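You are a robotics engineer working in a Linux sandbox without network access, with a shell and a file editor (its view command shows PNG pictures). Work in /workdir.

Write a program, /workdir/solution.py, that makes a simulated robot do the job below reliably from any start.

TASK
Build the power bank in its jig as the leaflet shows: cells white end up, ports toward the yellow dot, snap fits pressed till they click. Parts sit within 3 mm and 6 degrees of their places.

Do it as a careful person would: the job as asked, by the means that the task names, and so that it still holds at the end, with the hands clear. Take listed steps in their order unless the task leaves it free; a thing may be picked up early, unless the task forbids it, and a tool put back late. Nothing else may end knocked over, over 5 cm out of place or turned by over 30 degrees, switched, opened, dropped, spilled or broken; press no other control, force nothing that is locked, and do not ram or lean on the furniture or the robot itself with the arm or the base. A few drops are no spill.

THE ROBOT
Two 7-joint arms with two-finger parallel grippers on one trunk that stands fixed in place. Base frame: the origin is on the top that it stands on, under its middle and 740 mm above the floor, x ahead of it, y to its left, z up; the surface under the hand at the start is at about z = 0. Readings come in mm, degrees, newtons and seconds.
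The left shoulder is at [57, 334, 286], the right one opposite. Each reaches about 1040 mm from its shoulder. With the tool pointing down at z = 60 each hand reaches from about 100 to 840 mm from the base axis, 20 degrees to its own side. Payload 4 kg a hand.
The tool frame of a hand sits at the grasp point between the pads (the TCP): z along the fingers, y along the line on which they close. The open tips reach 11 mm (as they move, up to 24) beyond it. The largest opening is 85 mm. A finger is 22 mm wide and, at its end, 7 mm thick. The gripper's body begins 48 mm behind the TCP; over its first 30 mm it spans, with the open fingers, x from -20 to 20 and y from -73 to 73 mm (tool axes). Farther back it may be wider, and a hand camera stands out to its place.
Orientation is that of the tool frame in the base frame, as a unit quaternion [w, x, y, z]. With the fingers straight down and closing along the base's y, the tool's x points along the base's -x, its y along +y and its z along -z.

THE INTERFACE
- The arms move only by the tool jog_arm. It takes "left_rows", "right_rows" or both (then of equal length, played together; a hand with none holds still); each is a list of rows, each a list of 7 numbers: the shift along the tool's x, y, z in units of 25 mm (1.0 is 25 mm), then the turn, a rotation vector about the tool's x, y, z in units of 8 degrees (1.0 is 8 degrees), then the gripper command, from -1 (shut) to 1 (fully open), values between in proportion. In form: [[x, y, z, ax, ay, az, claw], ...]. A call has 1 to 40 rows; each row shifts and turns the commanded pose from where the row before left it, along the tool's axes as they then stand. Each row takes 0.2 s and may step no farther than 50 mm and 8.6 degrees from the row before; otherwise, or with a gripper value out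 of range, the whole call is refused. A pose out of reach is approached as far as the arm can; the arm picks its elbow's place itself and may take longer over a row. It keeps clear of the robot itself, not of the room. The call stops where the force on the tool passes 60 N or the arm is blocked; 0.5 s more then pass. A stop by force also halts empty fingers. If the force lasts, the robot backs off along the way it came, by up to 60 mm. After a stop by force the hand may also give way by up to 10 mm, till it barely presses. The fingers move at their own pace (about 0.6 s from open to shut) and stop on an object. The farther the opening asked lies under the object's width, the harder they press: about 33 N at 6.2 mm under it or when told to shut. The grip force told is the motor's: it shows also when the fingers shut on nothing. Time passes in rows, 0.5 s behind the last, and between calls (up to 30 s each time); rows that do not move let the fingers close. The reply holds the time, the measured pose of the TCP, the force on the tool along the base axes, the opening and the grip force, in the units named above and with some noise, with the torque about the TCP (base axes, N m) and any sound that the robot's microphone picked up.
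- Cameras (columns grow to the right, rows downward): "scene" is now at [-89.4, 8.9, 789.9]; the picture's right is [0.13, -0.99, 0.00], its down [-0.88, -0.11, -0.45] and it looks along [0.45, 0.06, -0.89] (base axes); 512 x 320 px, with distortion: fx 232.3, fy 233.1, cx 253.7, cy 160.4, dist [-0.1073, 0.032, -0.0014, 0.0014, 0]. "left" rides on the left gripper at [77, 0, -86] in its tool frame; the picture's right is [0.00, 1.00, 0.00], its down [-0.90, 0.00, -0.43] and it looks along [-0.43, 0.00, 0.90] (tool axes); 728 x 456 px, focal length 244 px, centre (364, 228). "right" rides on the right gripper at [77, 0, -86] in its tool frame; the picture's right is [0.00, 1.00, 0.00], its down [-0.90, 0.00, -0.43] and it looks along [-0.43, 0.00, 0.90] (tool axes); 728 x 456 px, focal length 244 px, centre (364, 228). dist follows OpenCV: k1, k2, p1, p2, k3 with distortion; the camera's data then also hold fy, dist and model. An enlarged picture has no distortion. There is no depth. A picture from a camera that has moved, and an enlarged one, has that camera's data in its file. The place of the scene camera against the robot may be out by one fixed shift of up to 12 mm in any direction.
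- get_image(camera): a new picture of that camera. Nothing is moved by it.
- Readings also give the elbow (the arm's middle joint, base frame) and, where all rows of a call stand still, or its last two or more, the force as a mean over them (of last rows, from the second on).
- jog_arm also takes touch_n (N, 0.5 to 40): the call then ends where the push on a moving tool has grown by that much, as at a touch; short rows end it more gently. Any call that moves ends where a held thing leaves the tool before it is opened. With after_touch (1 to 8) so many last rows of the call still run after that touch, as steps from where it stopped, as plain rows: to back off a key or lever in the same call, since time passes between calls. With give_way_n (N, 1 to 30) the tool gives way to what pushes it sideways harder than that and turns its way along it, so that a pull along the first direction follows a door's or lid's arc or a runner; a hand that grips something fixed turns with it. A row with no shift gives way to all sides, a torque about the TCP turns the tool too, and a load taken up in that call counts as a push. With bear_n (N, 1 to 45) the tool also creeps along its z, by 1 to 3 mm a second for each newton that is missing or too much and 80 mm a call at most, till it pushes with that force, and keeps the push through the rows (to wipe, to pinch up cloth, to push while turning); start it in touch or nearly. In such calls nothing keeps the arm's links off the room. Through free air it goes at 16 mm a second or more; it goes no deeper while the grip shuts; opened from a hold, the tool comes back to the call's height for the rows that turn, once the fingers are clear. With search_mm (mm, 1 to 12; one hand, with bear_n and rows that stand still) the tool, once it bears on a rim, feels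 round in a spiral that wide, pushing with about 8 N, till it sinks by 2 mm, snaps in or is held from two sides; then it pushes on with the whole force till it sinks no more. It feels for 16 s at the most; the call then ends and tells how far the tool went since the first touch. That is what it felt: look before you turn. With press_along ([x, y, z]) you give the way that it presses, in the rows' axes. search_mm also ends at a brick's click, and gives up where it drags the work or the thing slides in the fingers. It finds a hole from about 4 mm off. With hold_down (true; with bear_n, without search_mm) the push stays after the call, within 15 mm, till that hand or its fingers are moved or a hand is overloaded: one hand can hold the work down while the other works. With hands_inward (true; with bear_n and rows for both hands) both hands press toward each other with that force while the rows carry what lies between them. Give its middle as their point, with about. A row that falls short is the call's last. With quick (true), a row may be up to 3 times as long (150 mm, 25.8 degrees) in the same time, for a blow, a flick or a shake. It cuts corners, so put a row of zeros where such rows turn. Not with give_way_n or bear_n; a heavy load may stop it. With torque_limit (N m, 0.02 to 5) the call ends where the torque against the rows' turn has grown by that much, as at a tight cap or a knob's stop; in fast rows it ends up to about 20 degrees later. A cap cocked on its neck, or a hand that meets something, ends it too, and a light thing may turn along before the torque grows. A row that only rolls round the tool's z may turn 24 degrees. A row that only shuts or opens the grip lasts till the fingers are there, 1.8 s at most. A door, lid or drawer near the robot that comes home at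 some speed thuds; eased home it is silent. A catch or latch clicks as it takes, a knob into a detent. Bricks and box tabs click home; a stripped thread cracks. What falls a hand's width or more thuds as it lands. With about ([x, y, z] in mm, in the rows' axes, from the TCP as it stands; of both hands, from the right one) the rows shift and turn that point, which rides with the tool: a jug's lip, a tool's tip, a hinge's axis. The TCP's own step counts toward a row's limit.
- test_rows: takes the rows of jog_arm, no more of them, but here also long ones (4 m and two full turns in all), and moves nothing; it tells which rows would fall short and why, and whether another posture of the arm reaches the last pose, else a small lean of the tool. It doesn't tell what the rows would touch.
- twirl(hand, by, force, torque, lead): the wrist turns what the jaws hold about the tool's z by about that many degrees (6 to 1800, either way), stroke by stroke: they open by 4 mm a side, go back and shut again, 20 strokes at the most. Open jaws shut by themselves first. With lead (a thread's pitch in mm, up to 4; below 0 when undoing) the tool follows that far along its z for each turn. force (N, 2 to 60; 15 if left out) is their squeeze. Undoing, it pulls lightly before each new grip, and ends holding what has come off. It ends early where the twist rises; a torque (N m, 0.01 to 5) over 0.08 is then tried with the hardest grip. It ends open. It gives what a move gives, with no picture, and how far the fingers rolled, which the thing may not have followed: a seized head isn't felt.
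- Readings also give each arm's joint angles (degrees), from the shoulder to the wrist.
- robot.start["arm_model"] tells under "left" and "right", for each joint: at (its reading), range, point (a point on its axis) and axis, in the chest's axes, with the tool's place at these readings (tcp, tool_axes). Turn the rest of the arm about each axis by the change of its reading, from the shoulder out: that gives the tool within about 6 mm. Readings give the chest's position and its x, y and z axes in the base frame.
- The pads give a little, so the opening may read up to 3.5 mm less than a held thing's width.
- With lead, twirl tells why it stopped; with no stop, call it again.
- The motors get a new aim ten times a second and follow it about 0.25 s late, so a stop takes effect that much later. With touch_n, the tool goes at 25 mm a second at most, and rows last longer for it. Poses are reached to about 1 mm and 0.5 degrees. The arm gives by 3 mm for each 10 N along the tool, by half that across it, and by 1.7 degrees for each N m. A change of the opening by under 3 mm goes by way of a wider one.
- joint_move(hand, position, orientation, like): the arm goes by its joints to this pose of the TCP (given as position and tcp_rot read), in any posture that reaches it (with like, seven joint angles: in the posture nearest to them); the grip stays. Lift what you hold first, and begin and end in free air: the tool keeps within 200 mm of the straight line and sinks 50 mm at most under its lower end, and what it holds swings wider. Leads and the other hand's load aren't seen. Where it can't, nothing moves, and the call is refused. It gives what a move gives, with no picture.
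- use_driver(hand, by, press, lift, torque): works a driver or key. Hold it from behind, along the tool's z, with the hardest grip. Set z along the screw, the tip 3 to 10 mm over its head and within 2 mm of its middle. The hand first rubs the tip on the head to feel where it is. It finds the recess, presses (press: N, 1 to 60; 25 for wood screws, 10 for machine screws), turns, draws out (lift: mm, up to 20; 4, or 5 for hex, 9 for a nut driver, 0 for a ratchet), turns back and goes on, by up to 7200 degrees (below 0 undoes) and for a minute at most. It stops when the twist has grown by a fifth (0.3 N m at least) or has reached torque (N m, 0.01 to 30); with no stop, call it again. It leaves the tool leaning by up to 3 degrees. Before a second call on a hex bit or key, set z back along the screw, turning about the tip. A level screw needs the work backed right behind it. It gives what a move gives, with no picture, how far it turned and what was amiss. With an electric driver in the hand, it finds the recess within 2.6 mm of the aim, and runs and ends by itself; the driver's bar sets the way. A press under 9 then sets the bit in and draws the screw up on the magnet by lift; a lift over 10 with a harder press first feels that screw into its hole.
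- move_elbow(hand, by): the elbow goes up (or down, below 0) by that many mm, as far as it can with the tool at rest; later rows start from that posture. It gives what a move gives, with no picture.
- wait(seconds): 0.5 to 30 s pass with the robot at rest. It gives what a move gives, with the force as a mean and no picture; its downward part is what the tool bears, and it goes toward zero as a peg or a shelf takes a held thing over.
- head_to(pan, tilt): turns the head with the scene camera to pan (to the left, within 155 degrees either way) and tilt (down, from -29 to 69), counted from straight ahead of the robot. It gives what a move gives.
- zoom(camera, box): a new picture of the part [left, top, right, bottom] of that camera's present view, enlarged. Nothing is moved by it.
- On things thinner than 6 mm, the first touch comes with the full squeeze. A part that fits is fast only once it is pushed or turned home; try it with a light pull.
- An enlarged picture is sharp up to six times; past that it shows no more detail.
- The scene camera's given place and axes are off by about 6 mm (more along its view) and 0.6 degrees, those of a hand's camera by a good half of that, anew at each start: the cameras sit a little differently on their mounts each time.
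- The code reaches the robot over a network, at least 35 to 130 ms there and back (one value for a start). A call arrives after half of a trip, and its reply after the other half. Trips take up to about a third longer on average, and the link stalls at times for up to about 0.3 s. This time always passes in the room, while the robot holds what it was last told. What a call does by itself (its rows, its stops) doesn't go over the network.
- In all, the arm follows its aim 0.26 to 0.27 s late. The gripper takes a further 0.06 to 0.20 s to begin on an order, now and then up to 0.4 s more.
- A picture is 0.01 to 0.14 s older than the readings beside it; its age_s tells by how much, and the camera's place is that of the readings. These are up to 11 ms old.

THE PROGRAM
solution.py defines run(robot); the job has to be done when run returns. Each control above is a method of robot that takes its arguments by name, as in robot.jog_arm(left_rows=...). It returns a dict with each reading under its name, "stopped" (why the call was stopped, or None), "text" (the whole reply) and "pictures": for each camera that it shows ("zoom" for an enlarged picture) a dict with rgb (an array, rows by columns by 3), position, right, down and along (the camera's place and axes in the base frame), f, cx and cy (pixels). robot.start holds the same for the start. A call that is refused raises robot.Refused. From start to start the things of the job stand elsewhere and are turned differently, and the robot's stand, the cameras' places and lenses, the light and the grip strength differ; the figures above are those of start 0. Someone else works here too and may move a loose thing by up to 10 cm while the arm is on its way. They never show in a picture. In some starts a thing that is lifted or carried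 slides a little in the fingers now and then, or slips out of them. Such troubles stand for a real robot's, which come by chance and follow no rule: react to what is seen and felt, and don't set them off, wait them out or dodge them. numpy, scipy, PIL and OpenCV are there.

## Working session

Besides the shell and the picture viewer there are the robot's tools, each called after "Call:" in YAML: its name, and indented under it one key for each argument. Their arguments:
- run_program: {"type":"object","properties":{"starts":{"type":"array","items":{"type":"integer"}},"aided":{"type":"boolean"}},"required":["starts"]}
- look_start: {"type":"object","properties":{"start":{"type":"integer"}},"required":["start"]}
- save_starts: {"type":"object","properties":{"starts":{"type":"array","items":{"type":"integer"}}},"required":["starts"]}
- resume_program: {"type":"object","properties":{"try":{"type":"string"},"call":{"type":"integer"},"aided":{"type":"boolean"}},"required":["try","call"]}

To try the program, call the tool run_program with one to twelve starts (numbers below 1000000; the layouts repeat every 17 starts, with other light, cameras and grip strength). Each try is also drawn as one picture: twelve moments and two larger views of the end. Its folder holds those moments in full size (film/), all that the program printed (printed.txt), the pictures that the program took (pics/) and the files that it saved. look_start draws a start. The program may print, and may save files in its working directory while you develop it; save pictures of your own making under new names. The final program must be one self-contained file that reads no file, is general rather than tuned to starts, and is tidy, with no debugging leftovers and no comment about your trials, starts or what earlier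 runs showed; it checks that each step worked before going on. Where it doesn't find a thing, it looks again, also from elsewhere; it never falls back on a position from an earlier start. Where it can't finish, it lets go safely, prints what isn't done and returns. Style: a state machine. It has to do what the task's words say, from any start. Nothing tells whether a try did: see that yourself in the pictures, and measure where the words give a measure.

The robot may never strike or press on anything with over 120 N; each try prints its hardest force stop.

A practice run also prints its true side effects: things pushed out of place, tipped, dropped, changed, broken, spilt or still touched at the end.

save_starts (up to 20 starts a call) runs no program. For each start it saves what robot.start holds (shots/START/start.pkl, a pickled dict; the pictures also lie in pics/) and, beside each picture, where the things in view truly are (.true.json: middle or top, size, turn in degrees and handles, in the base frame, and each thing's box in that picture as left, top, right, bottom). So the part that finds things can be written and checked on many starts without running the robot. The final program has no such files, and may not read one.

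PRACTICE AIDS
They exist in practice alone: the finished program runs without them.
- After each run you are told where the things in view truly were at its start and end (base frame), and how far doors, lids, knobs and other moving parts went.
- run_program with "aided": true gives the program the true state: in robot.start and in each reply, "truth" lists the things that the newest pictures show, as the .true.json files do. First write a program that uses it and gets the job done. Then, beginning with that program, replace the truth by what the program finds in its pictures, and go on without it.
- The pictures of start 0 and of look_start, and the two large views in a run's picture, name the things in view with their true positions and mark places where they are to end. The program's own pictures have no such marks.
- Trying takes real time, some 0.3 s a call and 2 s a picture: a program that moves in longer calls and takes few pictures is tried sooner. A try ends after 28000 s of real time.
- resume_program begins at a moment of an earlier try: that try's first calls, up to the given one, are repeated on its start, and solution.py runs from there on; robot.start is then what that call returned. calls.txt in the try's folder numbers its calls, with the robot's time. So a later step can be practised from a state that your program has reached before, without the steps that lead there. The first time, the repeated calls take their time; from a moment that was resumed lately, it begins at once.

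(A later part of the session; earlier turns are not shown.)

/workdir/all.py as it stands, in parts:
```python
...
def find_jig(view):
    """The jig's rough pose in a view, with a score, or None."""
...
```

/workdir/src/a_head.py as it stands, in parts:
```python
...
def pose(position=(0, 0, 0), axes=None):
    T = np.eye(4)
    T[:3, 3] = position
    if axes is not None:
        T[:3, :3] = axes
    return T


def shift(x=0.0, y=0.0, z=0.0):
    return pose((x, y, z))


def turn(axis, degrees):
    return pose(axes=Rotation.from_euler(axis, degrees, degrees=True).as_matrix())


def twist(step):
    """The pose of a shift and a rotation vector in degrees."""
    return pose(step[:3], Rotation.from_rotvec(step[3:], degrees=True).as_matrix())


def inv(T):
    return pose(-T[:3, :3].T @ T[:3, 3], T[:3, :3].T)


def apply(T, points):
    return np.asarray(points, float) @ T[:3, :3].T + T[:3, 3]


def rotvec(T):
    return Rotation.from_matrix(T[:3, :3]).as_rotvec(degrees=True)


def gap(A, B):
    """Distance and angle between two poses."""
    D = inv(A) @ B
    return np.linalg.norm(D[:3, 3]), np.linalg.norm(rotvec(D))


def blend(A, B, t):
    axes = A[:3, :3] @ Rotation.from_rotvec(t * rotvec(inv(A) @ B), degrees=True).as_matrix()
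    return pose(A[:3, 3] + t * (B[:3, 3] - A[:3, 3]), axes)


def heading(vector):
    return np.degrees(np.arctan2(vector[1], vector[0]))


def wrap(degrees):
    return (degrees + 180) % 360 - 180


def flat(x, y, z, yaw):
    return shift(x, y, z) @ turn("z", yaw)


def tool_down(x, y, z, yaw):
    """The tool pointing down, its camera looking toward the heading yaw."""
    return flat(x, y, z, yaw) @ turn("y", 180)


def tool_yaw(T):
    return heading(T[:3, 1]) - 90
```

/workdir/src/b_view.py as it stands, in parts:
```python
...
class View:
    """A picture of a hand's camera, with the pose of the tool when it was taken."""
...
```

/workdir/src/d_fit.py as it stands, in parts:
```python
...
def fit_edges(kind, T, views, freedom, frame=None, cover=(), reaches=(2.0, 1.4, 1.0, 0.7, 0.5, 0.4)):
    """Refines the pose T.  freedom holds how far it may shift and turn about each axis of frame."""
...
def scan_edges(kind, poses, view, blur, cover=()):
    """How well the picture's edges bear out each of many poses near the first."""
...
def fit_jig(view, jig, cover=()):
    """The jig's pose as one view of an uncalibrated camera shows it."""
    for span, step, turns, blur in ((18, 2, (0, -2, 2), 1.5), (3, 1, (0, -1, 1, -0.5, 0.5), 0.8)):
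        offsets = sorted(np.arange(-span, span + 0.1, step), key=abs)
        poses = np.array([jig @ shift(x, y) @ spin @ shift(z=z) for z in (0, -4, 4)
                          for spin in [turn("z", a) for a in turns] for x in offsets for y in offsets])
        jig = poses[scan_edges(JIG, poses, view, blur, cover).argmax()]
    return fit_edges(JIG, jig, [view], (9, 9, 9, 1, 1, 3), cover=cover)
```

View /tmp/m.png

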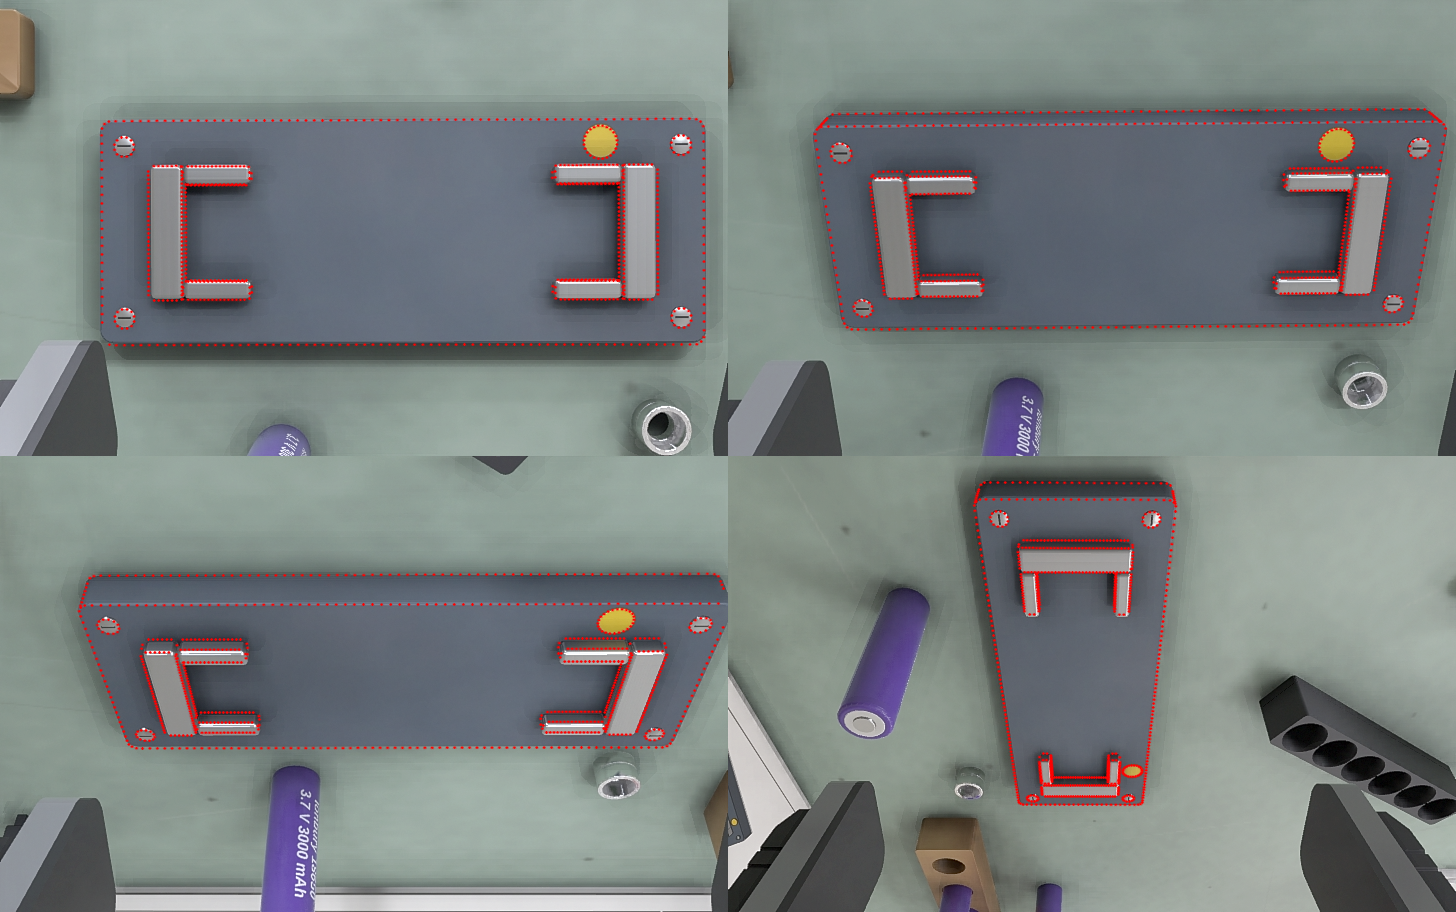

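```bash
cd /workdir; python3 - <<'EOF'
s=open('src/a_head.py').read()
s=s.replace('''    return pose(axes=Rotation.from_euler(axis, degrees, degrees=True).as_matrix())''','''    return twist([0, 0, 0, *(degrees * (axis == name) for name in "xyz")])''')
s=s.replace('''    return pose(step[:3], Rotation.from_rotvec(step[3:], degrees=True).as_matrix())''','''    return pose(step[:3], cv2.Rodrigues(np.radians(np.asarray(step[3:], float)))[0])''')
s=s.replace('''    axes = A[:3, :3] @ Rotation.from_rotvec(t * rotvec(inv(A) @ B), degrees=True).as_matrix()
    return pose(A[:3, 3] + t * (B[:3, 3] - A[:3, 3]), axes)''','''    D = inv(A) @ B
    return A @ twist(t * np.r_[D[:3, 3], rotvec(D)])


def spread(T, steps, frame):
    """T moved by each of many twists, given in frame."""
    steps = np.asarray(steps, float)
    moves = np.tile(np.eye(4), (len(steps), 1, 1))
    moves[:, :3, 3] = steps[:, :3]
    moves[:, :3, :3] = Rotation.from_rotvec(steps[:, 3:], degrees=True).as_matrix()
    return frame @ moves @ (inv(frame) @ T)


def around(span, step):
    """Values from -span to span, zero first."""
    return sorted(np.arange(-span, span + step / 2, step), key=abs)''')
open('src/a_head.py','w').write(s)
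s=open('src/d_fit.py').read()
a=s.index("    for span, step, turns, blur in")
b=s.index("    return fit_edges(JIG")
s=s[:a]+'''    for xy, z, yaw, blur in ((around(18, 2), [0], [0], 1.8), (around(3, 1), around(8, 4), around(2, 1), 0.8)):
        poses = spread(jig, list(product(xy, xy, z, [0], [0], yaw)), jig)
        jig = poses[scan_edges(JIG, poses, view, blur, cover).argmax()]
'''+s[b:]
open('src/d_fit.py','w').write(s)
EOF
cat > src/g_arm.py <<'EOF'
# ------------------------------------------------------------------ the arms

class Trouble(Exception):
    """A step did not go as planned."""


class Arm:
    """One arm.  aim is the pose it has been told to hold, now the pose it reads."""

    INNER_REACH, OUTER_REACH, WRIST_LENGTH = 262.0, 722.0, 309.0
    TWIST_RANGE = (12.0, 325.0)

    def __init__(self, robot, side, readings):
        self.robot, self.side, self.readings = robot, side, readings
        self.sign = 1 if side == "left" else -1
        chest = np.array(readings["chest position"])
        self.shoulder = np.array([*robot.start["arm_model"][side]["point"][0][:2], 0]) + chest
        self.aim = self.now
        self.adrift = True
        self.opening = min(85.0, self.width)
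        self.mount_error = np.zeros(6)
        self.mat_hue = None
        self.sounds = []

    def reading(self, name):
        return np.array(self.readings[f"{self.side}_{name}"], float)

    @property
    def now(self):
        w, x, y, z = self.reading("tcp_rot")
        return pose(self.reading("position"), Rotation.from_quat([x, y, z, w]).as_matrix())

    @property
    def width(self):
        return float(self.reading("gripper_width"))

    def call(self, control, **arguments):
        try:
            reply = getattr(self.robot, control)(**arguments)
        except self.robot.Refused as refusal:
            raise Trouble(f"{control} was refused: {refusal}") from None
        if "left_position" in reply:
            self.readings.update(reply)
        self.sounds += [line for line in reply["text"].splitlines() if "click" in line or "thud" in line]
        return reply

    # Where the arm can go

    def twist_of(self, T):
        """How far the wrist is wound up at a pose, from one end of its last joint."""
        yaw = self.sign * (tool_yaw(T) - heading(T[:2, 3] - self.shoulder[:2]))
        return (yaw + 10) % 360 - 10

    def present_twist(self):
        guess = 165 - self.reading("joint angles")[6]
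        return guess + wrap(self.twist_of(self.aim) - guess)

    def stretch(self, T):
        return np.linalg.norm(apply(T, [0, 0, -self.WRIST_LENGTH]) - self.shoulder)

    def reaches(self, T):
        return (self.INNER_REACH <= self.stretch(T) <= self.OUTER_REACH
                and self.TWIST_RANGE[0] <= self.twist_of(T) <= self.TWIST_RANGE[1])

    def course(self, start, goal, start_twist=None):
        """Poses along the line from start to goal, turning the way that the wrist allows."""
        ends = (start, goal)
        twists = (self.twist_of(start) if start_twist is None else start_twist, self.twist_of(goal))
        leans = [inv(tool_down(*T[:3, 3], tool_yaw(T))) @ T for T in ends]
        count = int(max(gap(start, goal)[0] / 30, abs(twists[1] - twists[0]) / 7, gap(*leans)[1] / 7)) + 1
        poses = []
        for t in np.arange(1, count) / count:
            p = start[:3, 3] + t * (goal[:3, 3] - start[:3, 3])
            out = p[:2] - self.shoulder[:2]
            least = min(self.INNER_REACH + 20, *(np.linalg.norm(T[:2, 3] - self.shoulder[:2]) for T in ends))
            p[:2] = self.shoulder[:2] + out * max(1, least / np.linalg.norm(out))
            yaw = heading(out) + self.sign * (twists[0] + t * (twists[1] - twists[0]))
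            poses.append(tool_down(*p, yaw) @ blend(*leans, t))
        return poses + [goal]

    def rows(self, poses, stride=45.0, start=None, swing=8.3):
        rows, last = [], self.aim if start is None else start
        for goal in poses:
            distance, angle = gap(last, goal)
            count = int(max(distance / stride, angle / swing)) + 1
            for T in [blend(last, goal, (k + 1) / count) for k in range(count)]:
                step = inv(last) @ T
                rows.append([*(step[:3, 3] / 25).tolist(), *(rotvec(step) / 8).tolist(), self.claw])
                last = T
        return rows

    def can_follow(self, poses):
        """Asks the robot whether it reaches all of these poses in turn."""
        kept = poses[:-1][::len(poses) // 30 + 1] + poses[-1:]
        rows = self.rows(kept, stride=400, swing=60)
        return "every row is in reach" in self.call("test_rows", **{f"{self.side}_rows": rows[:40]})["text"]

    # Moving

    @property
    def claw(self):
        return float(np.clip(self.opening / 42.5 - 1, -1, 1))

    def jog(self, rows, **options):
        return self.call("jog_arm", **{f"{self.side}_rows": rows}, **options)

    def follow(self, poses, stride=45.0):
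        """Goes through poses in free air."""
        rows = self.rows(poses, stride)
        for k in range(0, len(rows), 40):
            stopped = self.jog(rows[k:k + 40])["stopped"]
            if stopped:
                self.lose_aim()
                raise Trouble(stopped)
        self.aim = poses[-1]
        distance, angle = gap(self.aim, self.now)
        if distance > 7 or angle > 2.5:
            self.lose_aim()
            raise Trouble(f"the {self.side} arm fell short by {distance:.0f} mm and {angle:.0f} degrees")

    def lose_aim(self):
        self.aim, self.adrift = self.now, True

    def place_at(self, T):
        """A short move to a pose given outright, which also clears any drift of the aim."""
        x, y, z, w = Rotation.from_matrix(T[:3, :3]).as_quat()
        reply = self.call("joint_move", hand=self.side, position=T[:3, 3].tolist(), orientation=[w, x, y, z],
                          like=self.reading("joint angles").tolist())
        self.aim, self.adrift = T, False
        if reply["stopped"]:
            self.lose_aim()
            raise Trouble(reply["stopped"])

    def feel(self, goal, force, stride=5.0):
        """Goes straight toward goal till the push has grown by force.  Tells whether it has."""
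        start = self.aim
        stopped = self.jog(self.rows([goal], stride)[:40], touch_n=force)["stopped"]
        if not stopped:
            self.aim = goal
        elif "as much as was asked" in stopped:
            way = goal[:3, 3] - start[:3, 3]
            self.aim = blend(start, goal, (self.now[:3, 3] - start[:3, 3]) @ way / (way @ way))
        else:
            self.lose_aim()
            raise Trouble(stopped)
        return bool(stopped)

    def set_fingers(self, opening):
        self.opening = opening
        self.jog([[0] * 6 + [self.claw]] * 2)

    def rest(self, seconds=0.5):
        self.call("wait", seconds=seconds)

    # Looking

    def look(self, points=None, margin=10.0, box=None):
        """An enlarged picture that holds these points with a margin, or else that box."""
        self.rest()
        if box is None:
            local = apply(inv(self.now @ CAMERA_MOUNT @ twist(self.mount_error)), points)
            depth = np.maximum(local[:, 2:], 30)
            pixels = local[:, :2] / depth * CAMERA_F + np.divide(CAMERA_SIZE, 2)
            pad = margin / depth * CAMERA_F
            low, high = (pixels - pad).min(0), (pixels + pad).max(0)
            half = np.clip(max((high - low) / CAMERA_SIZE), 1 / 6, 1) * np.divide(CAMERA_SIZE, 2)
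            middle = np.clip((low + high) / 2, half, CAMERA_SIZE - half)
            box = [*(middle - half), *(middle + half)]
        picture = self.call("zoom", camera=self.side, box=[float(v) for v in box])["pictures"]["zoom"]
        return self.view_of(picture)

    def view_of(self, picture):
        return View(picture, self.reading("position"), self.width, self.mount_error, self.mat_hue)


EOF
cat > dev/collect.py <<'EOF'
import pickle
def run(robot):
    R=dict(robot.start);A={s:Arm(robot,s,R) for s in('left','right')};D=[];TR={}
    def note(t):
        for x in t or []: TR[(x['name'],tuple(x['centre']))]=x
    note(robot.start['truth'])
    for a in A.values():
        def mk(a):
            oc=a.call;ov=a.view_of
            def call(c,**k):
                r=oc(c,**k);note(r.get('truth'));return r
            def view_of(p):
                D.append(dict(side=a.side,pic=p,tcp=a.reading('position'),w=a.width,tag=TAG[0]));return ov(p)
            a.call=call;a.view_of=view_of
        mk(a)
    TAG=['start']
    def fly(a,T): a.follow(a.course(a.aim,T,a.present_twist()))
    f=[find_jig(a.view_of(robot.start['pictures'][s])) for s,a in A.items()]
    f=[x for x in f if x];J=max(f,key=lambda x:x[0])[1] if f else flat(280,30,0,90)
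    jx,jy=J[:2,3]
    def park(a): fly(a,tool_down(350,jy+a.sign*437,364,90*a.sign))
    for a in A.values(): a.follow([shift(z=364-a.aim[2,3])@a.aim]);park(a)
    for s,a in A.items():
        TAG[0]='survey';a.look(box=[154,0,574,263]);fly(a,tool_down(330,jy+a.sign*137,364,90*a.sign));a.look(box=[154,0,574,263])
        TAG[0]='jig'
        for yaw,h in ((90,240),(180,135),(90,135),(0,135)):
            T=tool_down(jx,jy,h,yaw*a.sign)
            fly(a,T);a.look(apply(J,JIG.corners),14)
        park(a)
    last=None
    for t in sorted([t for t in TR.values() if 'leaf' not in t['name']],key=lambda t:t['centre'][1]):
        P=np.array(t['centre']);L,W,H=t['size'];opts=[]
        for a in A.values():
            for yaw in ([t['yaw'],t['yaw']+180] if L>50 else range(0,360,45)):
                T=tool_down(P[0],P[1],max(130,H+110),yaw)
                if a.reaches(T) and apply(T,[100,0,0])[0]<jx+240: opts.append((a.stretch(T)+abs(a.twist_of(T)-120)*.5-(60 if a is last else 0),a.side,yaw,T))
        for _,s,yaw,T in sorted(opts,key=lambda o:o[0]):
            a=A[s]
            if last not in(None,a): last.follow([shift(z=60)@last.aim]);park(last);last=None
            T[2,3]=max(T[2,3],130);up=T.copy();up[2,3]=max(T[2,3],a.aim[2,3] if last else 0)
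            path=a.course(a.aim,up,a.present_twist())+[T]
            if not a.can_follow(path): continue
            last=a
            try: a.follow(path)
            except Trouble as e: print(e,t['name']);continue
            TAG[0]=t;M=flat(*P,t['yaw']);a.look(apply(M,np.array(list(product((-.5,.5),repeat=3)))*[L,W,H]),18);break
        else: print('no view of',t)
    pickle.dump((D,list(TR.values())),open('data.pkl','wb'));print(len(TR),len(D))
EOF
cat > dev/build.sh <<'EOF'
#!/bin/bash
cd /workdir; cat src/[a-y]_*.py "$@" > solution.py; python3 -m py_compile solution.py
EOF
chmod +x dev/build.sh; dev/build.sh dev/collect.py
```

```text
(no output)
```

Call:
run_program:
  starts: [17,2]
  aided: true

```text
start 17: the program ran to its end; ended at 164 s after 115 calls; force stops 0; side effects: none; picture: runs/012_start17/film.png
truly, at the start (base frame, mm): purple cell middle [404.0, 247.0, 33.0], turned -111.0 degrees; purple cell middle [404.0, 328.0, 33.0], turned -48.0 degrees; purple cell middle [460.0, 272.0, 37.0], turned 16.0 degrees; purple cell middle [460.0, 239.0, 37.0], turned 69.0 degrees; purple cell middle [460.0, 206.0, 37.0], turned 122.0 degrees; purple cell middle [450.0, -8.0, 33.0], turned -141.0 degrees; red cell holder middle [523.0, 441.0, 9.0], turned -44.0 degrees; white bottom cap middle [138.0, 230.0, 7.0], turned -8.0 degrees; black cell holder middle [236.0, 77.0, 13.0], turned 146.0 degrees; charge board middle [175.0, -253.0, 7.0], turned -16.0 degrees; torch reflector middle [441.0, 110.0, 6.0], turned 176.0 degrees; teal sleeve middle [461.0, -252.0, 46.0], turned -103.0 degrees; white top cap middle [184.0, -63.0, 5.0], turned -120.0 degrees; orange button middle [309.0, -360.0, 5.0], turned 168.0 degrees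; yellow torch lens middle [387.0, -353.0, 5.0], turned 113.0 degrees; dust stopper middle [383.0, -251.0, 7.0], turned -73.0 degrees
truly, at the end (base frame, mm): purple cell middle [404.0, 247.0, 33.0], turned -111.0 degrees; purple cell middle [404.0, 328.0, 33.0], turned -48.0 degrees; purple cell middle [460.0, 272.0, 37.0], turned 16.0 degrees; purple cell middle [460.0, 239.0, 37.0], turned 69.0 degrees; purple cell middle [460.0, 206.0, 37.0], turned 122.0 degrees; purple cell middle [450.0, -8.0, 33.0], turned -141.0 degrees; red cell holder middle [523.0, 441.0, 9.0], turned -44.0 degrees; white bottom cap middle [138.0, 230.0, 7.0], turned -8.0 degrees; black cell holder middle [236.0, 77.0, 13.0], turned 146.0 degrees; charge board middle [175.0, -253.0, 7.0], turned -16.0 degrees; torch reflector middle [441.0, 110.0, 6.0], turned 176.0 degrees; teal sleeve middle [461.0, -252.0, 46.0], turned -103.0 degrees; white top cap middle [184.0, -63.0, 5.0], turned -120.0 degrees; orange button middle [309.0, -360.0, 5.0], turned 168.0 degrees; yellow torch lens middle [387.0, -353.0, 5.0], turned 113.0 degrees; dust stopper middle [383.0, -251.0, 7.0], turned -73.0 degrees
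16 30

start 2: the program ran to its end; ended at 149 s after 116 calls; force stops 0; side effects: none; picture: runs/012_start2/film.png
truly, at the start (base frame, mm): purple cell middle [479.0, 370.0, 33.0], turned -18.0 degrees; purple cell middle [153.0, 346.0, 33.0], turned 128.0 degrees; purple cell middle [505.0, 331.0, 33.0], turned -26.0 degrees; purple cell middle [410.0, 289.0, 37.0], turned 69.0 degrees; purple cell middle [277.0, 250.0, 33.0], turned 50.0 degrees; purple cell middle [270.0, 47.0, 33.0], turned 61.0 degrees; red cell holder middle [236.0, 424.0, 9.0], turned -26.0 degrees; white bottom cap middle [149.0, 228.0, 7.0], turned 153.0 degrees; black cell holder middle [221.0, 112.0, 13.0], turned 17.0 degrees; charge board middle [316.0, -179.0, 7.0], turned -106.0 degrees; teal sleeve middle [398.0, -128.0, 46.0], turned -111.0 degrees; white top cap middle [332.0, -305.0, 5.0], turned 134.0 degrees; orange button middle [165.0, -35.0, 5.0], turned 14.0 degrees; yellow torch lens middle [451.0, -35.0, 5.0], turned 47.0 degrees; dust stopper middle [208.0, -109.0, 10.0], turned 157.0 degrees; dust stopper middle [382.0, 13.0, 5.0], turned -100.0 degrees
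truly, at the end (base frame, mm): purple cell middle [479.0, 370.0, 33.0], turned -18.0 degrees; purple cell middle [153.0, 346.0, 33.0], turned 128.0 degrees; purple cell middle [505.0, 331.0, 33.0], turned -26.0 degrees; purple cell middle [410.0, 289.0, 37.0], turned 69.0 degrees; purple cell middle [277.0, 250.0, 33.0], turned 50.0 degrees; purple cell middle [270.0, 47.0, 33.0], turned 61.0 degrees; red cell holder middle [236.0, 424.0, 9.0], turned -26.0 degrees; white bottom cap middle [149.0, 228.0, 7.0], turned 153.0 degrees; black cell holder middle [221.0, 112.0, 13.0], turned 17.0 degrees; charge board middle [316.0, -179.0, 7.0], turned -106.0 degrees; teal sleeve middle [398.0, -128.0, 46.0], turned -111.0 degrees; white top cap middle [332.0, -305.0, 5.0], turned 134.0 degrees; yellow torch lens middle [451.0, -35.0, 5.0], turned 47.0 degrees; dust stopper middle [382.0, 13.0, 5.0], turned -100.0 degrees; power bank leaflet middle [584.0, 80.0, 133.0], turned -90.0 degrees
no view of {'name': 'purple cell', 'centre': [153.0, 346.0, 33.0], 'size': [18.0, 18.0, 66.0], 'yaw': 128.0, 'tilt': 0, 'foot_top_z': [0.0, 66.0]}
no view of {'name': 'red cell holder', 'centre': [236.0, 424.0, 9.0], 'size': [125.0, 23.0, 18.0], 'yaw': -26.0, 'tilt': 0, 'foot_top_z': [0.0, 19.0]}
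17 29
```

```bash
cd /workdir && ls -la . src dev runs && wc -l src/* dev/*.py && cat src/a_head.py src/b_view.py
```

```text
.:
total 108
drwxr-xr-x  9 agent agent  4096 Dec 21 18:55 .
drwxr-xr-x 22 root  root   4096 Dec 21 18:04 ..
drwxr-xr-x  2 agent agent  4096 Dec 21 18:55 __pycache__
-rw-r--r--  1 agent agent 28882 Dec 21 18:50 all.py
drwxr-xr-x  2 agent agent  4096 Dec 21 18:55 dev
drwxr-xr-x  2 agent agent  4096 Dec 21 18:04 pics
drwxr-xr-x 14 agent agent  4096 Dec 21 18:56 runs
drwxr-xr-x 19 agent agent  4096 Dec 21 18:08 shots
-rw-r--r--  1 agent agent 39079 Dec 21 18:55 solution.py
drwxr-xr-x  2 agent agent  4096 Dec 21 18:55 src
drwxr-xr-x  3 agent agent  4096 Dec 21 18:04 start0

dev:
total 80
drwxr-xr-x 2 agent agent 4096 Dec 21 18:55 .
drwxr-xr-x 9 agent agent 4096 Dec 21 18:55 ..
-rwxr-xr-x 1 agent agent   98 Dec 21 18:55 build.sh
-rw-r--r-- 1 agent agent 2374 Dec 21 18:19 cal1.py
-rw-r--r-- 1 agent agent 2548 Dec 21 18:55 collect.py
-rw-r--r-- 1 agent agent 1253 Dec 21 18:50 dv.py
-rw-r--r-- 1 agent agent  402 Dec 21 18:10 e1.py
-rw-r--r-- 1 agent agent  905 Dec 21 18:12 e2.py
-rw-r--r-- 1 agent agent  876 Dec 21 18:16 e3.py
-rw-r--r-- 1 agent agent 1191 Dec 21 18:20 e4.py
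-rw-r--r-- 1 agent agent 2620 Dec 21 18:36 e5.py
-rw-r--r-- 1 agent agent 1542 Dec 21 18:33 e6.py
-rw-r--r-- 1 agent agent  979 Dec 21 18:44 e7.py
-rw-r--r-- 1 agent agent 1316 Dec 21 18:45 fix0.py
-rw-r--r-- 1 agent agent 1456 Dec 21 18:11 layouts.py
-rw-r--r-- 1 agent agent 2330 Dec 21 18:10 lib0.py
-rw-r--r-- 1 agent agent 2380 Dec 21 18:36 lib1.py
-rw-r--r-- 1 agent agent  517 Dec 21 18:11 mont.py
-rw-r--r-- 1 agent agent  682 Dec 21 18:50 t.py
-rw-r--r-- 1 agent agent  228 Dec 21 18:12 tr.py

runs:
total 56
drwxr-xr-x 14 agent agent 4096 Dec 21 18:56 .
drwxr-xr-x  9 agent agent 4096 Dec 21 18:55 ..
drwxr-xr-x  3 agent agent 4096 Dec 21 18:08 002_start1
drwxr-xr-x  4 agent agent 4096 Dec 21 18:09 003_start0
drwxr-xr-x  4 agent agent 4096 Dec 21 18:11 004_start0
drwxr-xr-x  4 agent agent 4096 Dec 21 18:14 005_start0
drwxr-xr-x  4 agent agent 4096 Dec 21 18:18 006_start0
drwxr-xr-x  4 agent agent 4096 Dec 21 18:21 007_start0
drwxr-xr-x  4 agent agent 4096 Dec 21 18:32 008_start0
drwxr-xr-x  4 agent agent 4096 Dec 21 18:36 009_start0
drwxr-xr-x  4 agent agent 4096 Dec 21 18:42 010_start0
drwxr-xr-x  4 agent agent 4096 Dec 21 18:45 011_start0
drwxr-xr-x  4 agent agent 4096 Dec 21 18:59 012_start17
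drwxr-xr-x  4 agent agent 4096 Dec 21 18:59 012_start2

src:
total 56
drwxr-xr-x 2 agent agent 4096 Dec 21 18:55 .
drwxr-xr-x 9 agent agent 4096 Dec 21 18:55 ..
-rw-r--r-- 1 agent agent 2307 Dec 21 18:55 a_head.py
-rw-r--r-- 1 agent agent 5029 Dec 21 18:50 b_view.py
-rw-r--r-- 1 agent agent 9366 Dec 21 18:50 c_models.py
-rw-r--r-- 1 agent agent 7039 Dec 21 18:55 d_fit.py
-rw-r--r-- 1 agent agent 5363 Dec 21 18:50 e_find.py
-rw-r--r-- 1 agent agent 7427 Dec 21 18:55 g_arm.py
   95 src/a_head.py
  117 src/b_view.py
  187 src/c_models.py
  142 src/d_fit.py
  110 src/e_find.py
  175 src/g_arm.py
   48 dev/cal1.py
   48 dev/collect.py
   19 dev/dv.py
   12 dev/e1.py
   20 dev/e2.py
   18 dev/e3.py
   22 dev/e4.py
   39 dev/e5.py
   30 dev/e6.py
   18 dev/e7.py
   19 dev/fix0.py
   20 dev/layouts.py
   45 dev/lib0.py
   43 dev/lib1.py
    8 dev/mont.py
   13 dev/t.py
    6 dev/tr.py
 1254 total
"""Builds the power bank in its jig, step by step as the leaflet shows.

Lengths are in mm, angles in degrees, forces in N.  A pose is a 4 x 4 matrix.
"""
from dataclasses import dataclass, field
from itertools import product

import cv2
import numpy as np
from scipy import ndimage
from scipy.optimize import least_squares
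from scipy.spatial.transform import Rotation


# ------------------------------------------------------------------ geometry

def pose(position=(0, 0, 0), axes=None):
    T = np.eye(4)
    T[:3, 3] = position
    if axes is not None:
        T[:3, :3] = axes
    return T


def shift(x=0.0, y=0.0, z=0.0):
    return pose((x, y, z))


def turn(axis, degrees):
    return twist([0, 0, 0, *(degrees * (axis == name) for name in "xyz")])


def twist(step):
    """The pose of a shift and a rotation vector in degrees."""
    return pose(step[:3], cv2.Rodrigues(np.radians(np.asarray(step[3:], float)))[0])


def inv(T):
    return pose(-T[:3, :3].T @ T[:3, 3], T[:3, :3].T)


def apply(T, points):
    return np.asarray(points, float) @ T[:3, :3].T + T[:3, 3]


def rotvec(T):
    return Rotation.from_matrix(T[:3, :3]).as_rotvec(degrees=True)


def gap(A, B):
    """Distance and angle between two poses."""
    D = inv(A) @ B
    return np.linalg.norm(D[:3, 3]), np.linalg.norm(rotvec(D))


def blend(A, B, t):
    D = inv(A) @ B
    return A @ twist(t * np.r_[D[:3, 3], rotvec(D)])


def spread(T, steps, frame):
    """T moved by each of many twists, given in frame."""
    steps = np.asarray(steps, float)
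    moves = np.tile(np.eye(4), (len(steps), 1, 1))
    moves[:, :3, 3] = steps[:, :3]
    moves[:, :3, :3] = Rotation.from_rotvec(steps[:, 3:], degrees=True).as_matrix()
    return frame @ moves @ (inv(frame) @ T)


def around(span, step):
    """Values from -span to span, zero first."""
    return sorted(np.arange(-span, span + step / 2, step), key=abs)


def heading(vector):
    return np.degrees(np.arctan2(vector[1], vector[0]))


def wrap(degrees):
    return (degrees + 180) % 360 - 180


def flat(x, y, z, yaw):
    return shift(x, y, z) @ turn("z", yaw)


def tool_down(x, y, z, yaw):
    """The tool pointing down, its camera looking toward the heading yaw."""
    return flat(x, y, z, yaw) @ turn("y", 180)


def tool_yaw(T):
    return heading(T[:3, 1]) - 90


# ------------------------------------------------------------------ pictures

CAMERA_MOUNT = shift(77, 0, -86) @ turn("y", -25.5) @ turn("z", 90)
CAMERA_F, CAMERA_SIZE = 244.1, (728, 456)

# Log colour against the mat: brightness, red - green, blue - green, and the spreads
# of brightness and of hue.
COLOURS = {
    "mat": (-0.08, 0.00, 0.00, 0.22, 0.045),
    "shadow": (-0.70, 0.02, -0.02, 0.25, 0.06),
    "white": (0.50, 0.12, 0.08, 0.17, 0.06),
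    "black": (-1.15, 0.11, 0.12, 0.32, 0.12),
    "slate": (-0.35, 0.02, 0.25, 0.20, 0.06),
    "steel": (0.05, 0.13, 0.10, 0.30, 0.04),
    "purple": (-0.30, 0.50, 0.95, 0.45, 0.25),
    "red": (-0.50, 1.10, 0.08, 0.45, 0.22),
    "teal": (-1.00, -1.10, 0.08, 0.50, 0.27),
    "green": (-0.85, -0.45, -0.17, 0.30, 0.14),
    "yellow": (0.00, 0.20, -0.68, 0.35, 0.14),
    "orange": (-0.25, 0.78, -0.58, 0.35, 0.15),
    "wood": (-0.20, 0.43, -0.29, 0.40, 0.10),
}
LABEL = {name: i for i, name in enumerate(COLOURS)}


class View:
    """A picture of a hand's camera, with the pose of the tool when it was taken."""

    def __init__(self, picture, tcp, opening, mount_error, mat_hue=None):
        axes = np.stack([picture["right"], picture["down"], picture["along"]], 1)
        self.tool = pose(tcp, Rotation.from_matrix(axes @ CAMERA_MOUNT[:3, :3].T).as_matrix())
        self.f = picture["f"]
        self.centre = np.array([picture["cx"], picture["cy"]])
        self.rgb = picture["rgb"].astype(np.float32)
        self.size = np.array(self.rgb.shape[1::-1])
        self.mat_hue = mat_hue
        self.hand = hand_prisms(opening)
        self._labels = None
        self._blurred = {}
        self.remount(mount_error)

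    def remount(self, mount_error):
        self.camera = self.tool @ CAMERA_MOUNT @ twist(mount_error)
        self.eye = self.camera[:3, 3]

    def project(self, points):
        local = (points - self.eye) @ self.camera[:3, :3]
        return local[..., :2] / np.maximum(local[..., 2:], 1.0) * self.f + self.centre

    def pixel_size(self, points):
        return (points - self.eye) @ self.camera[:3, 2] / self.f

    def on_level(self, pixels, z):
        """Where the rays through pixels meet the level z."""
        xy = (np.asarray(pixels, float) - self.centre) / self.f
        rays = xy @ self.camera[:3, :2].T + self.camera[:3, 2]
        return self.eye + rays * ((z - self.eye[2]) / np.minimum(rays[..., 2:], -1e-3))

    def inside(self, pixels, margin=1):
        return np.all((pixels > margin) & (pixels < self.size - margin), -1)

    def tone(self, blur):
        """The smoothed picture on a scale that evens out bright and dark edges."""
        if blur not in self._blurred:
            self._blurred[blur] = np.sqrt(cv2.GaussianBlur(self.rgb, (0, 0), blur) + 4)
        return self._blurred[blur]

    @property
    def hand_mask(self):
        mask = np.zeros(self.size[::-1], np.uint8)
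        for solid in self.hand:
            pixels = np.clip(self.project(apply(self.tool, solid.corners)), -9000, 9000)
            paint(mask, cv2.convexHull(pixels.astype(np.float32))[:, 0], 1)
        return cv2.dilate(mask, np.ones((int(self.f / 25) | 1,) * 2)) > 0

    @property
    def labels(self):
        """For each pixel the nearest of COLOURS."""
        if self._labels is None:
            self._labels = self._classify()
        return self._labels

    def _classify(self):
        log = np.log(cv2.GaussianBlur(self.rgb, (0, 0), 0.7) + 8)
        light = log.mean(2)
        hue = log[..., [0, 2]] - log[..., 1:2]
        if self.mat_hue is None:
            self.mat_hue = np.median(hue[:self.size[1] // 2].reshape(-1, 2), 0)
        centre = self.mat_hue
        for reach in (0.09, 0.06, 0.05):
            mat = (np.linalg.norm(hue - centre, axis=2) < reach) & (light > 3.8)
            if mat.mean() < 0.03:
                break
            centre = np.median(hue[mat], 0)
        self.mat_hue = centre
        level = np.median(light[mat]) if mat.any() else np.median(light)
        mat &= abs(light - level) < 0.45
        small = [cv2.GaussianBlur(cv2.resize(a.astype(np.float32), None, fx=1 / 8, fy=1 / 8,
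                                             interpolation=cv2.INTER_AREA), (0, 0), 6)
                 for a in (mat * (light - level), mat)]
        local = cv2.resize(small[0] / (small[1] + 0.02), tuple(self.size))
        self.light, self.hue = light - level - local, hue - centre
        costs = [((self.light - l) / sl) ** 2 + ((self.hue - np.float32((a, b))) ** 2).sum(2) / sh ** 2
                 + 2 * np.log(sl * sh * sh) for l, a, b, sl, sh in COLOURS.values()]
        return np.argmin(costs, 0).astype(np.uint8)

    def mask(self, *colours):
        return np.isin(self.labels, [LABEL[c] for c in colours])


def sample(image, pixels):
    """Values of an image at an (n, m, 2) array of pixel places."""
    pixels = (pixels - 0.5).astype(np.float32)
    return cv2.remap(image, pixels[..., 0], pixels[..., 1], cv2.INTER_LINEAR,
                     borderMode=cv2.BORDER_REPLICATE)
```

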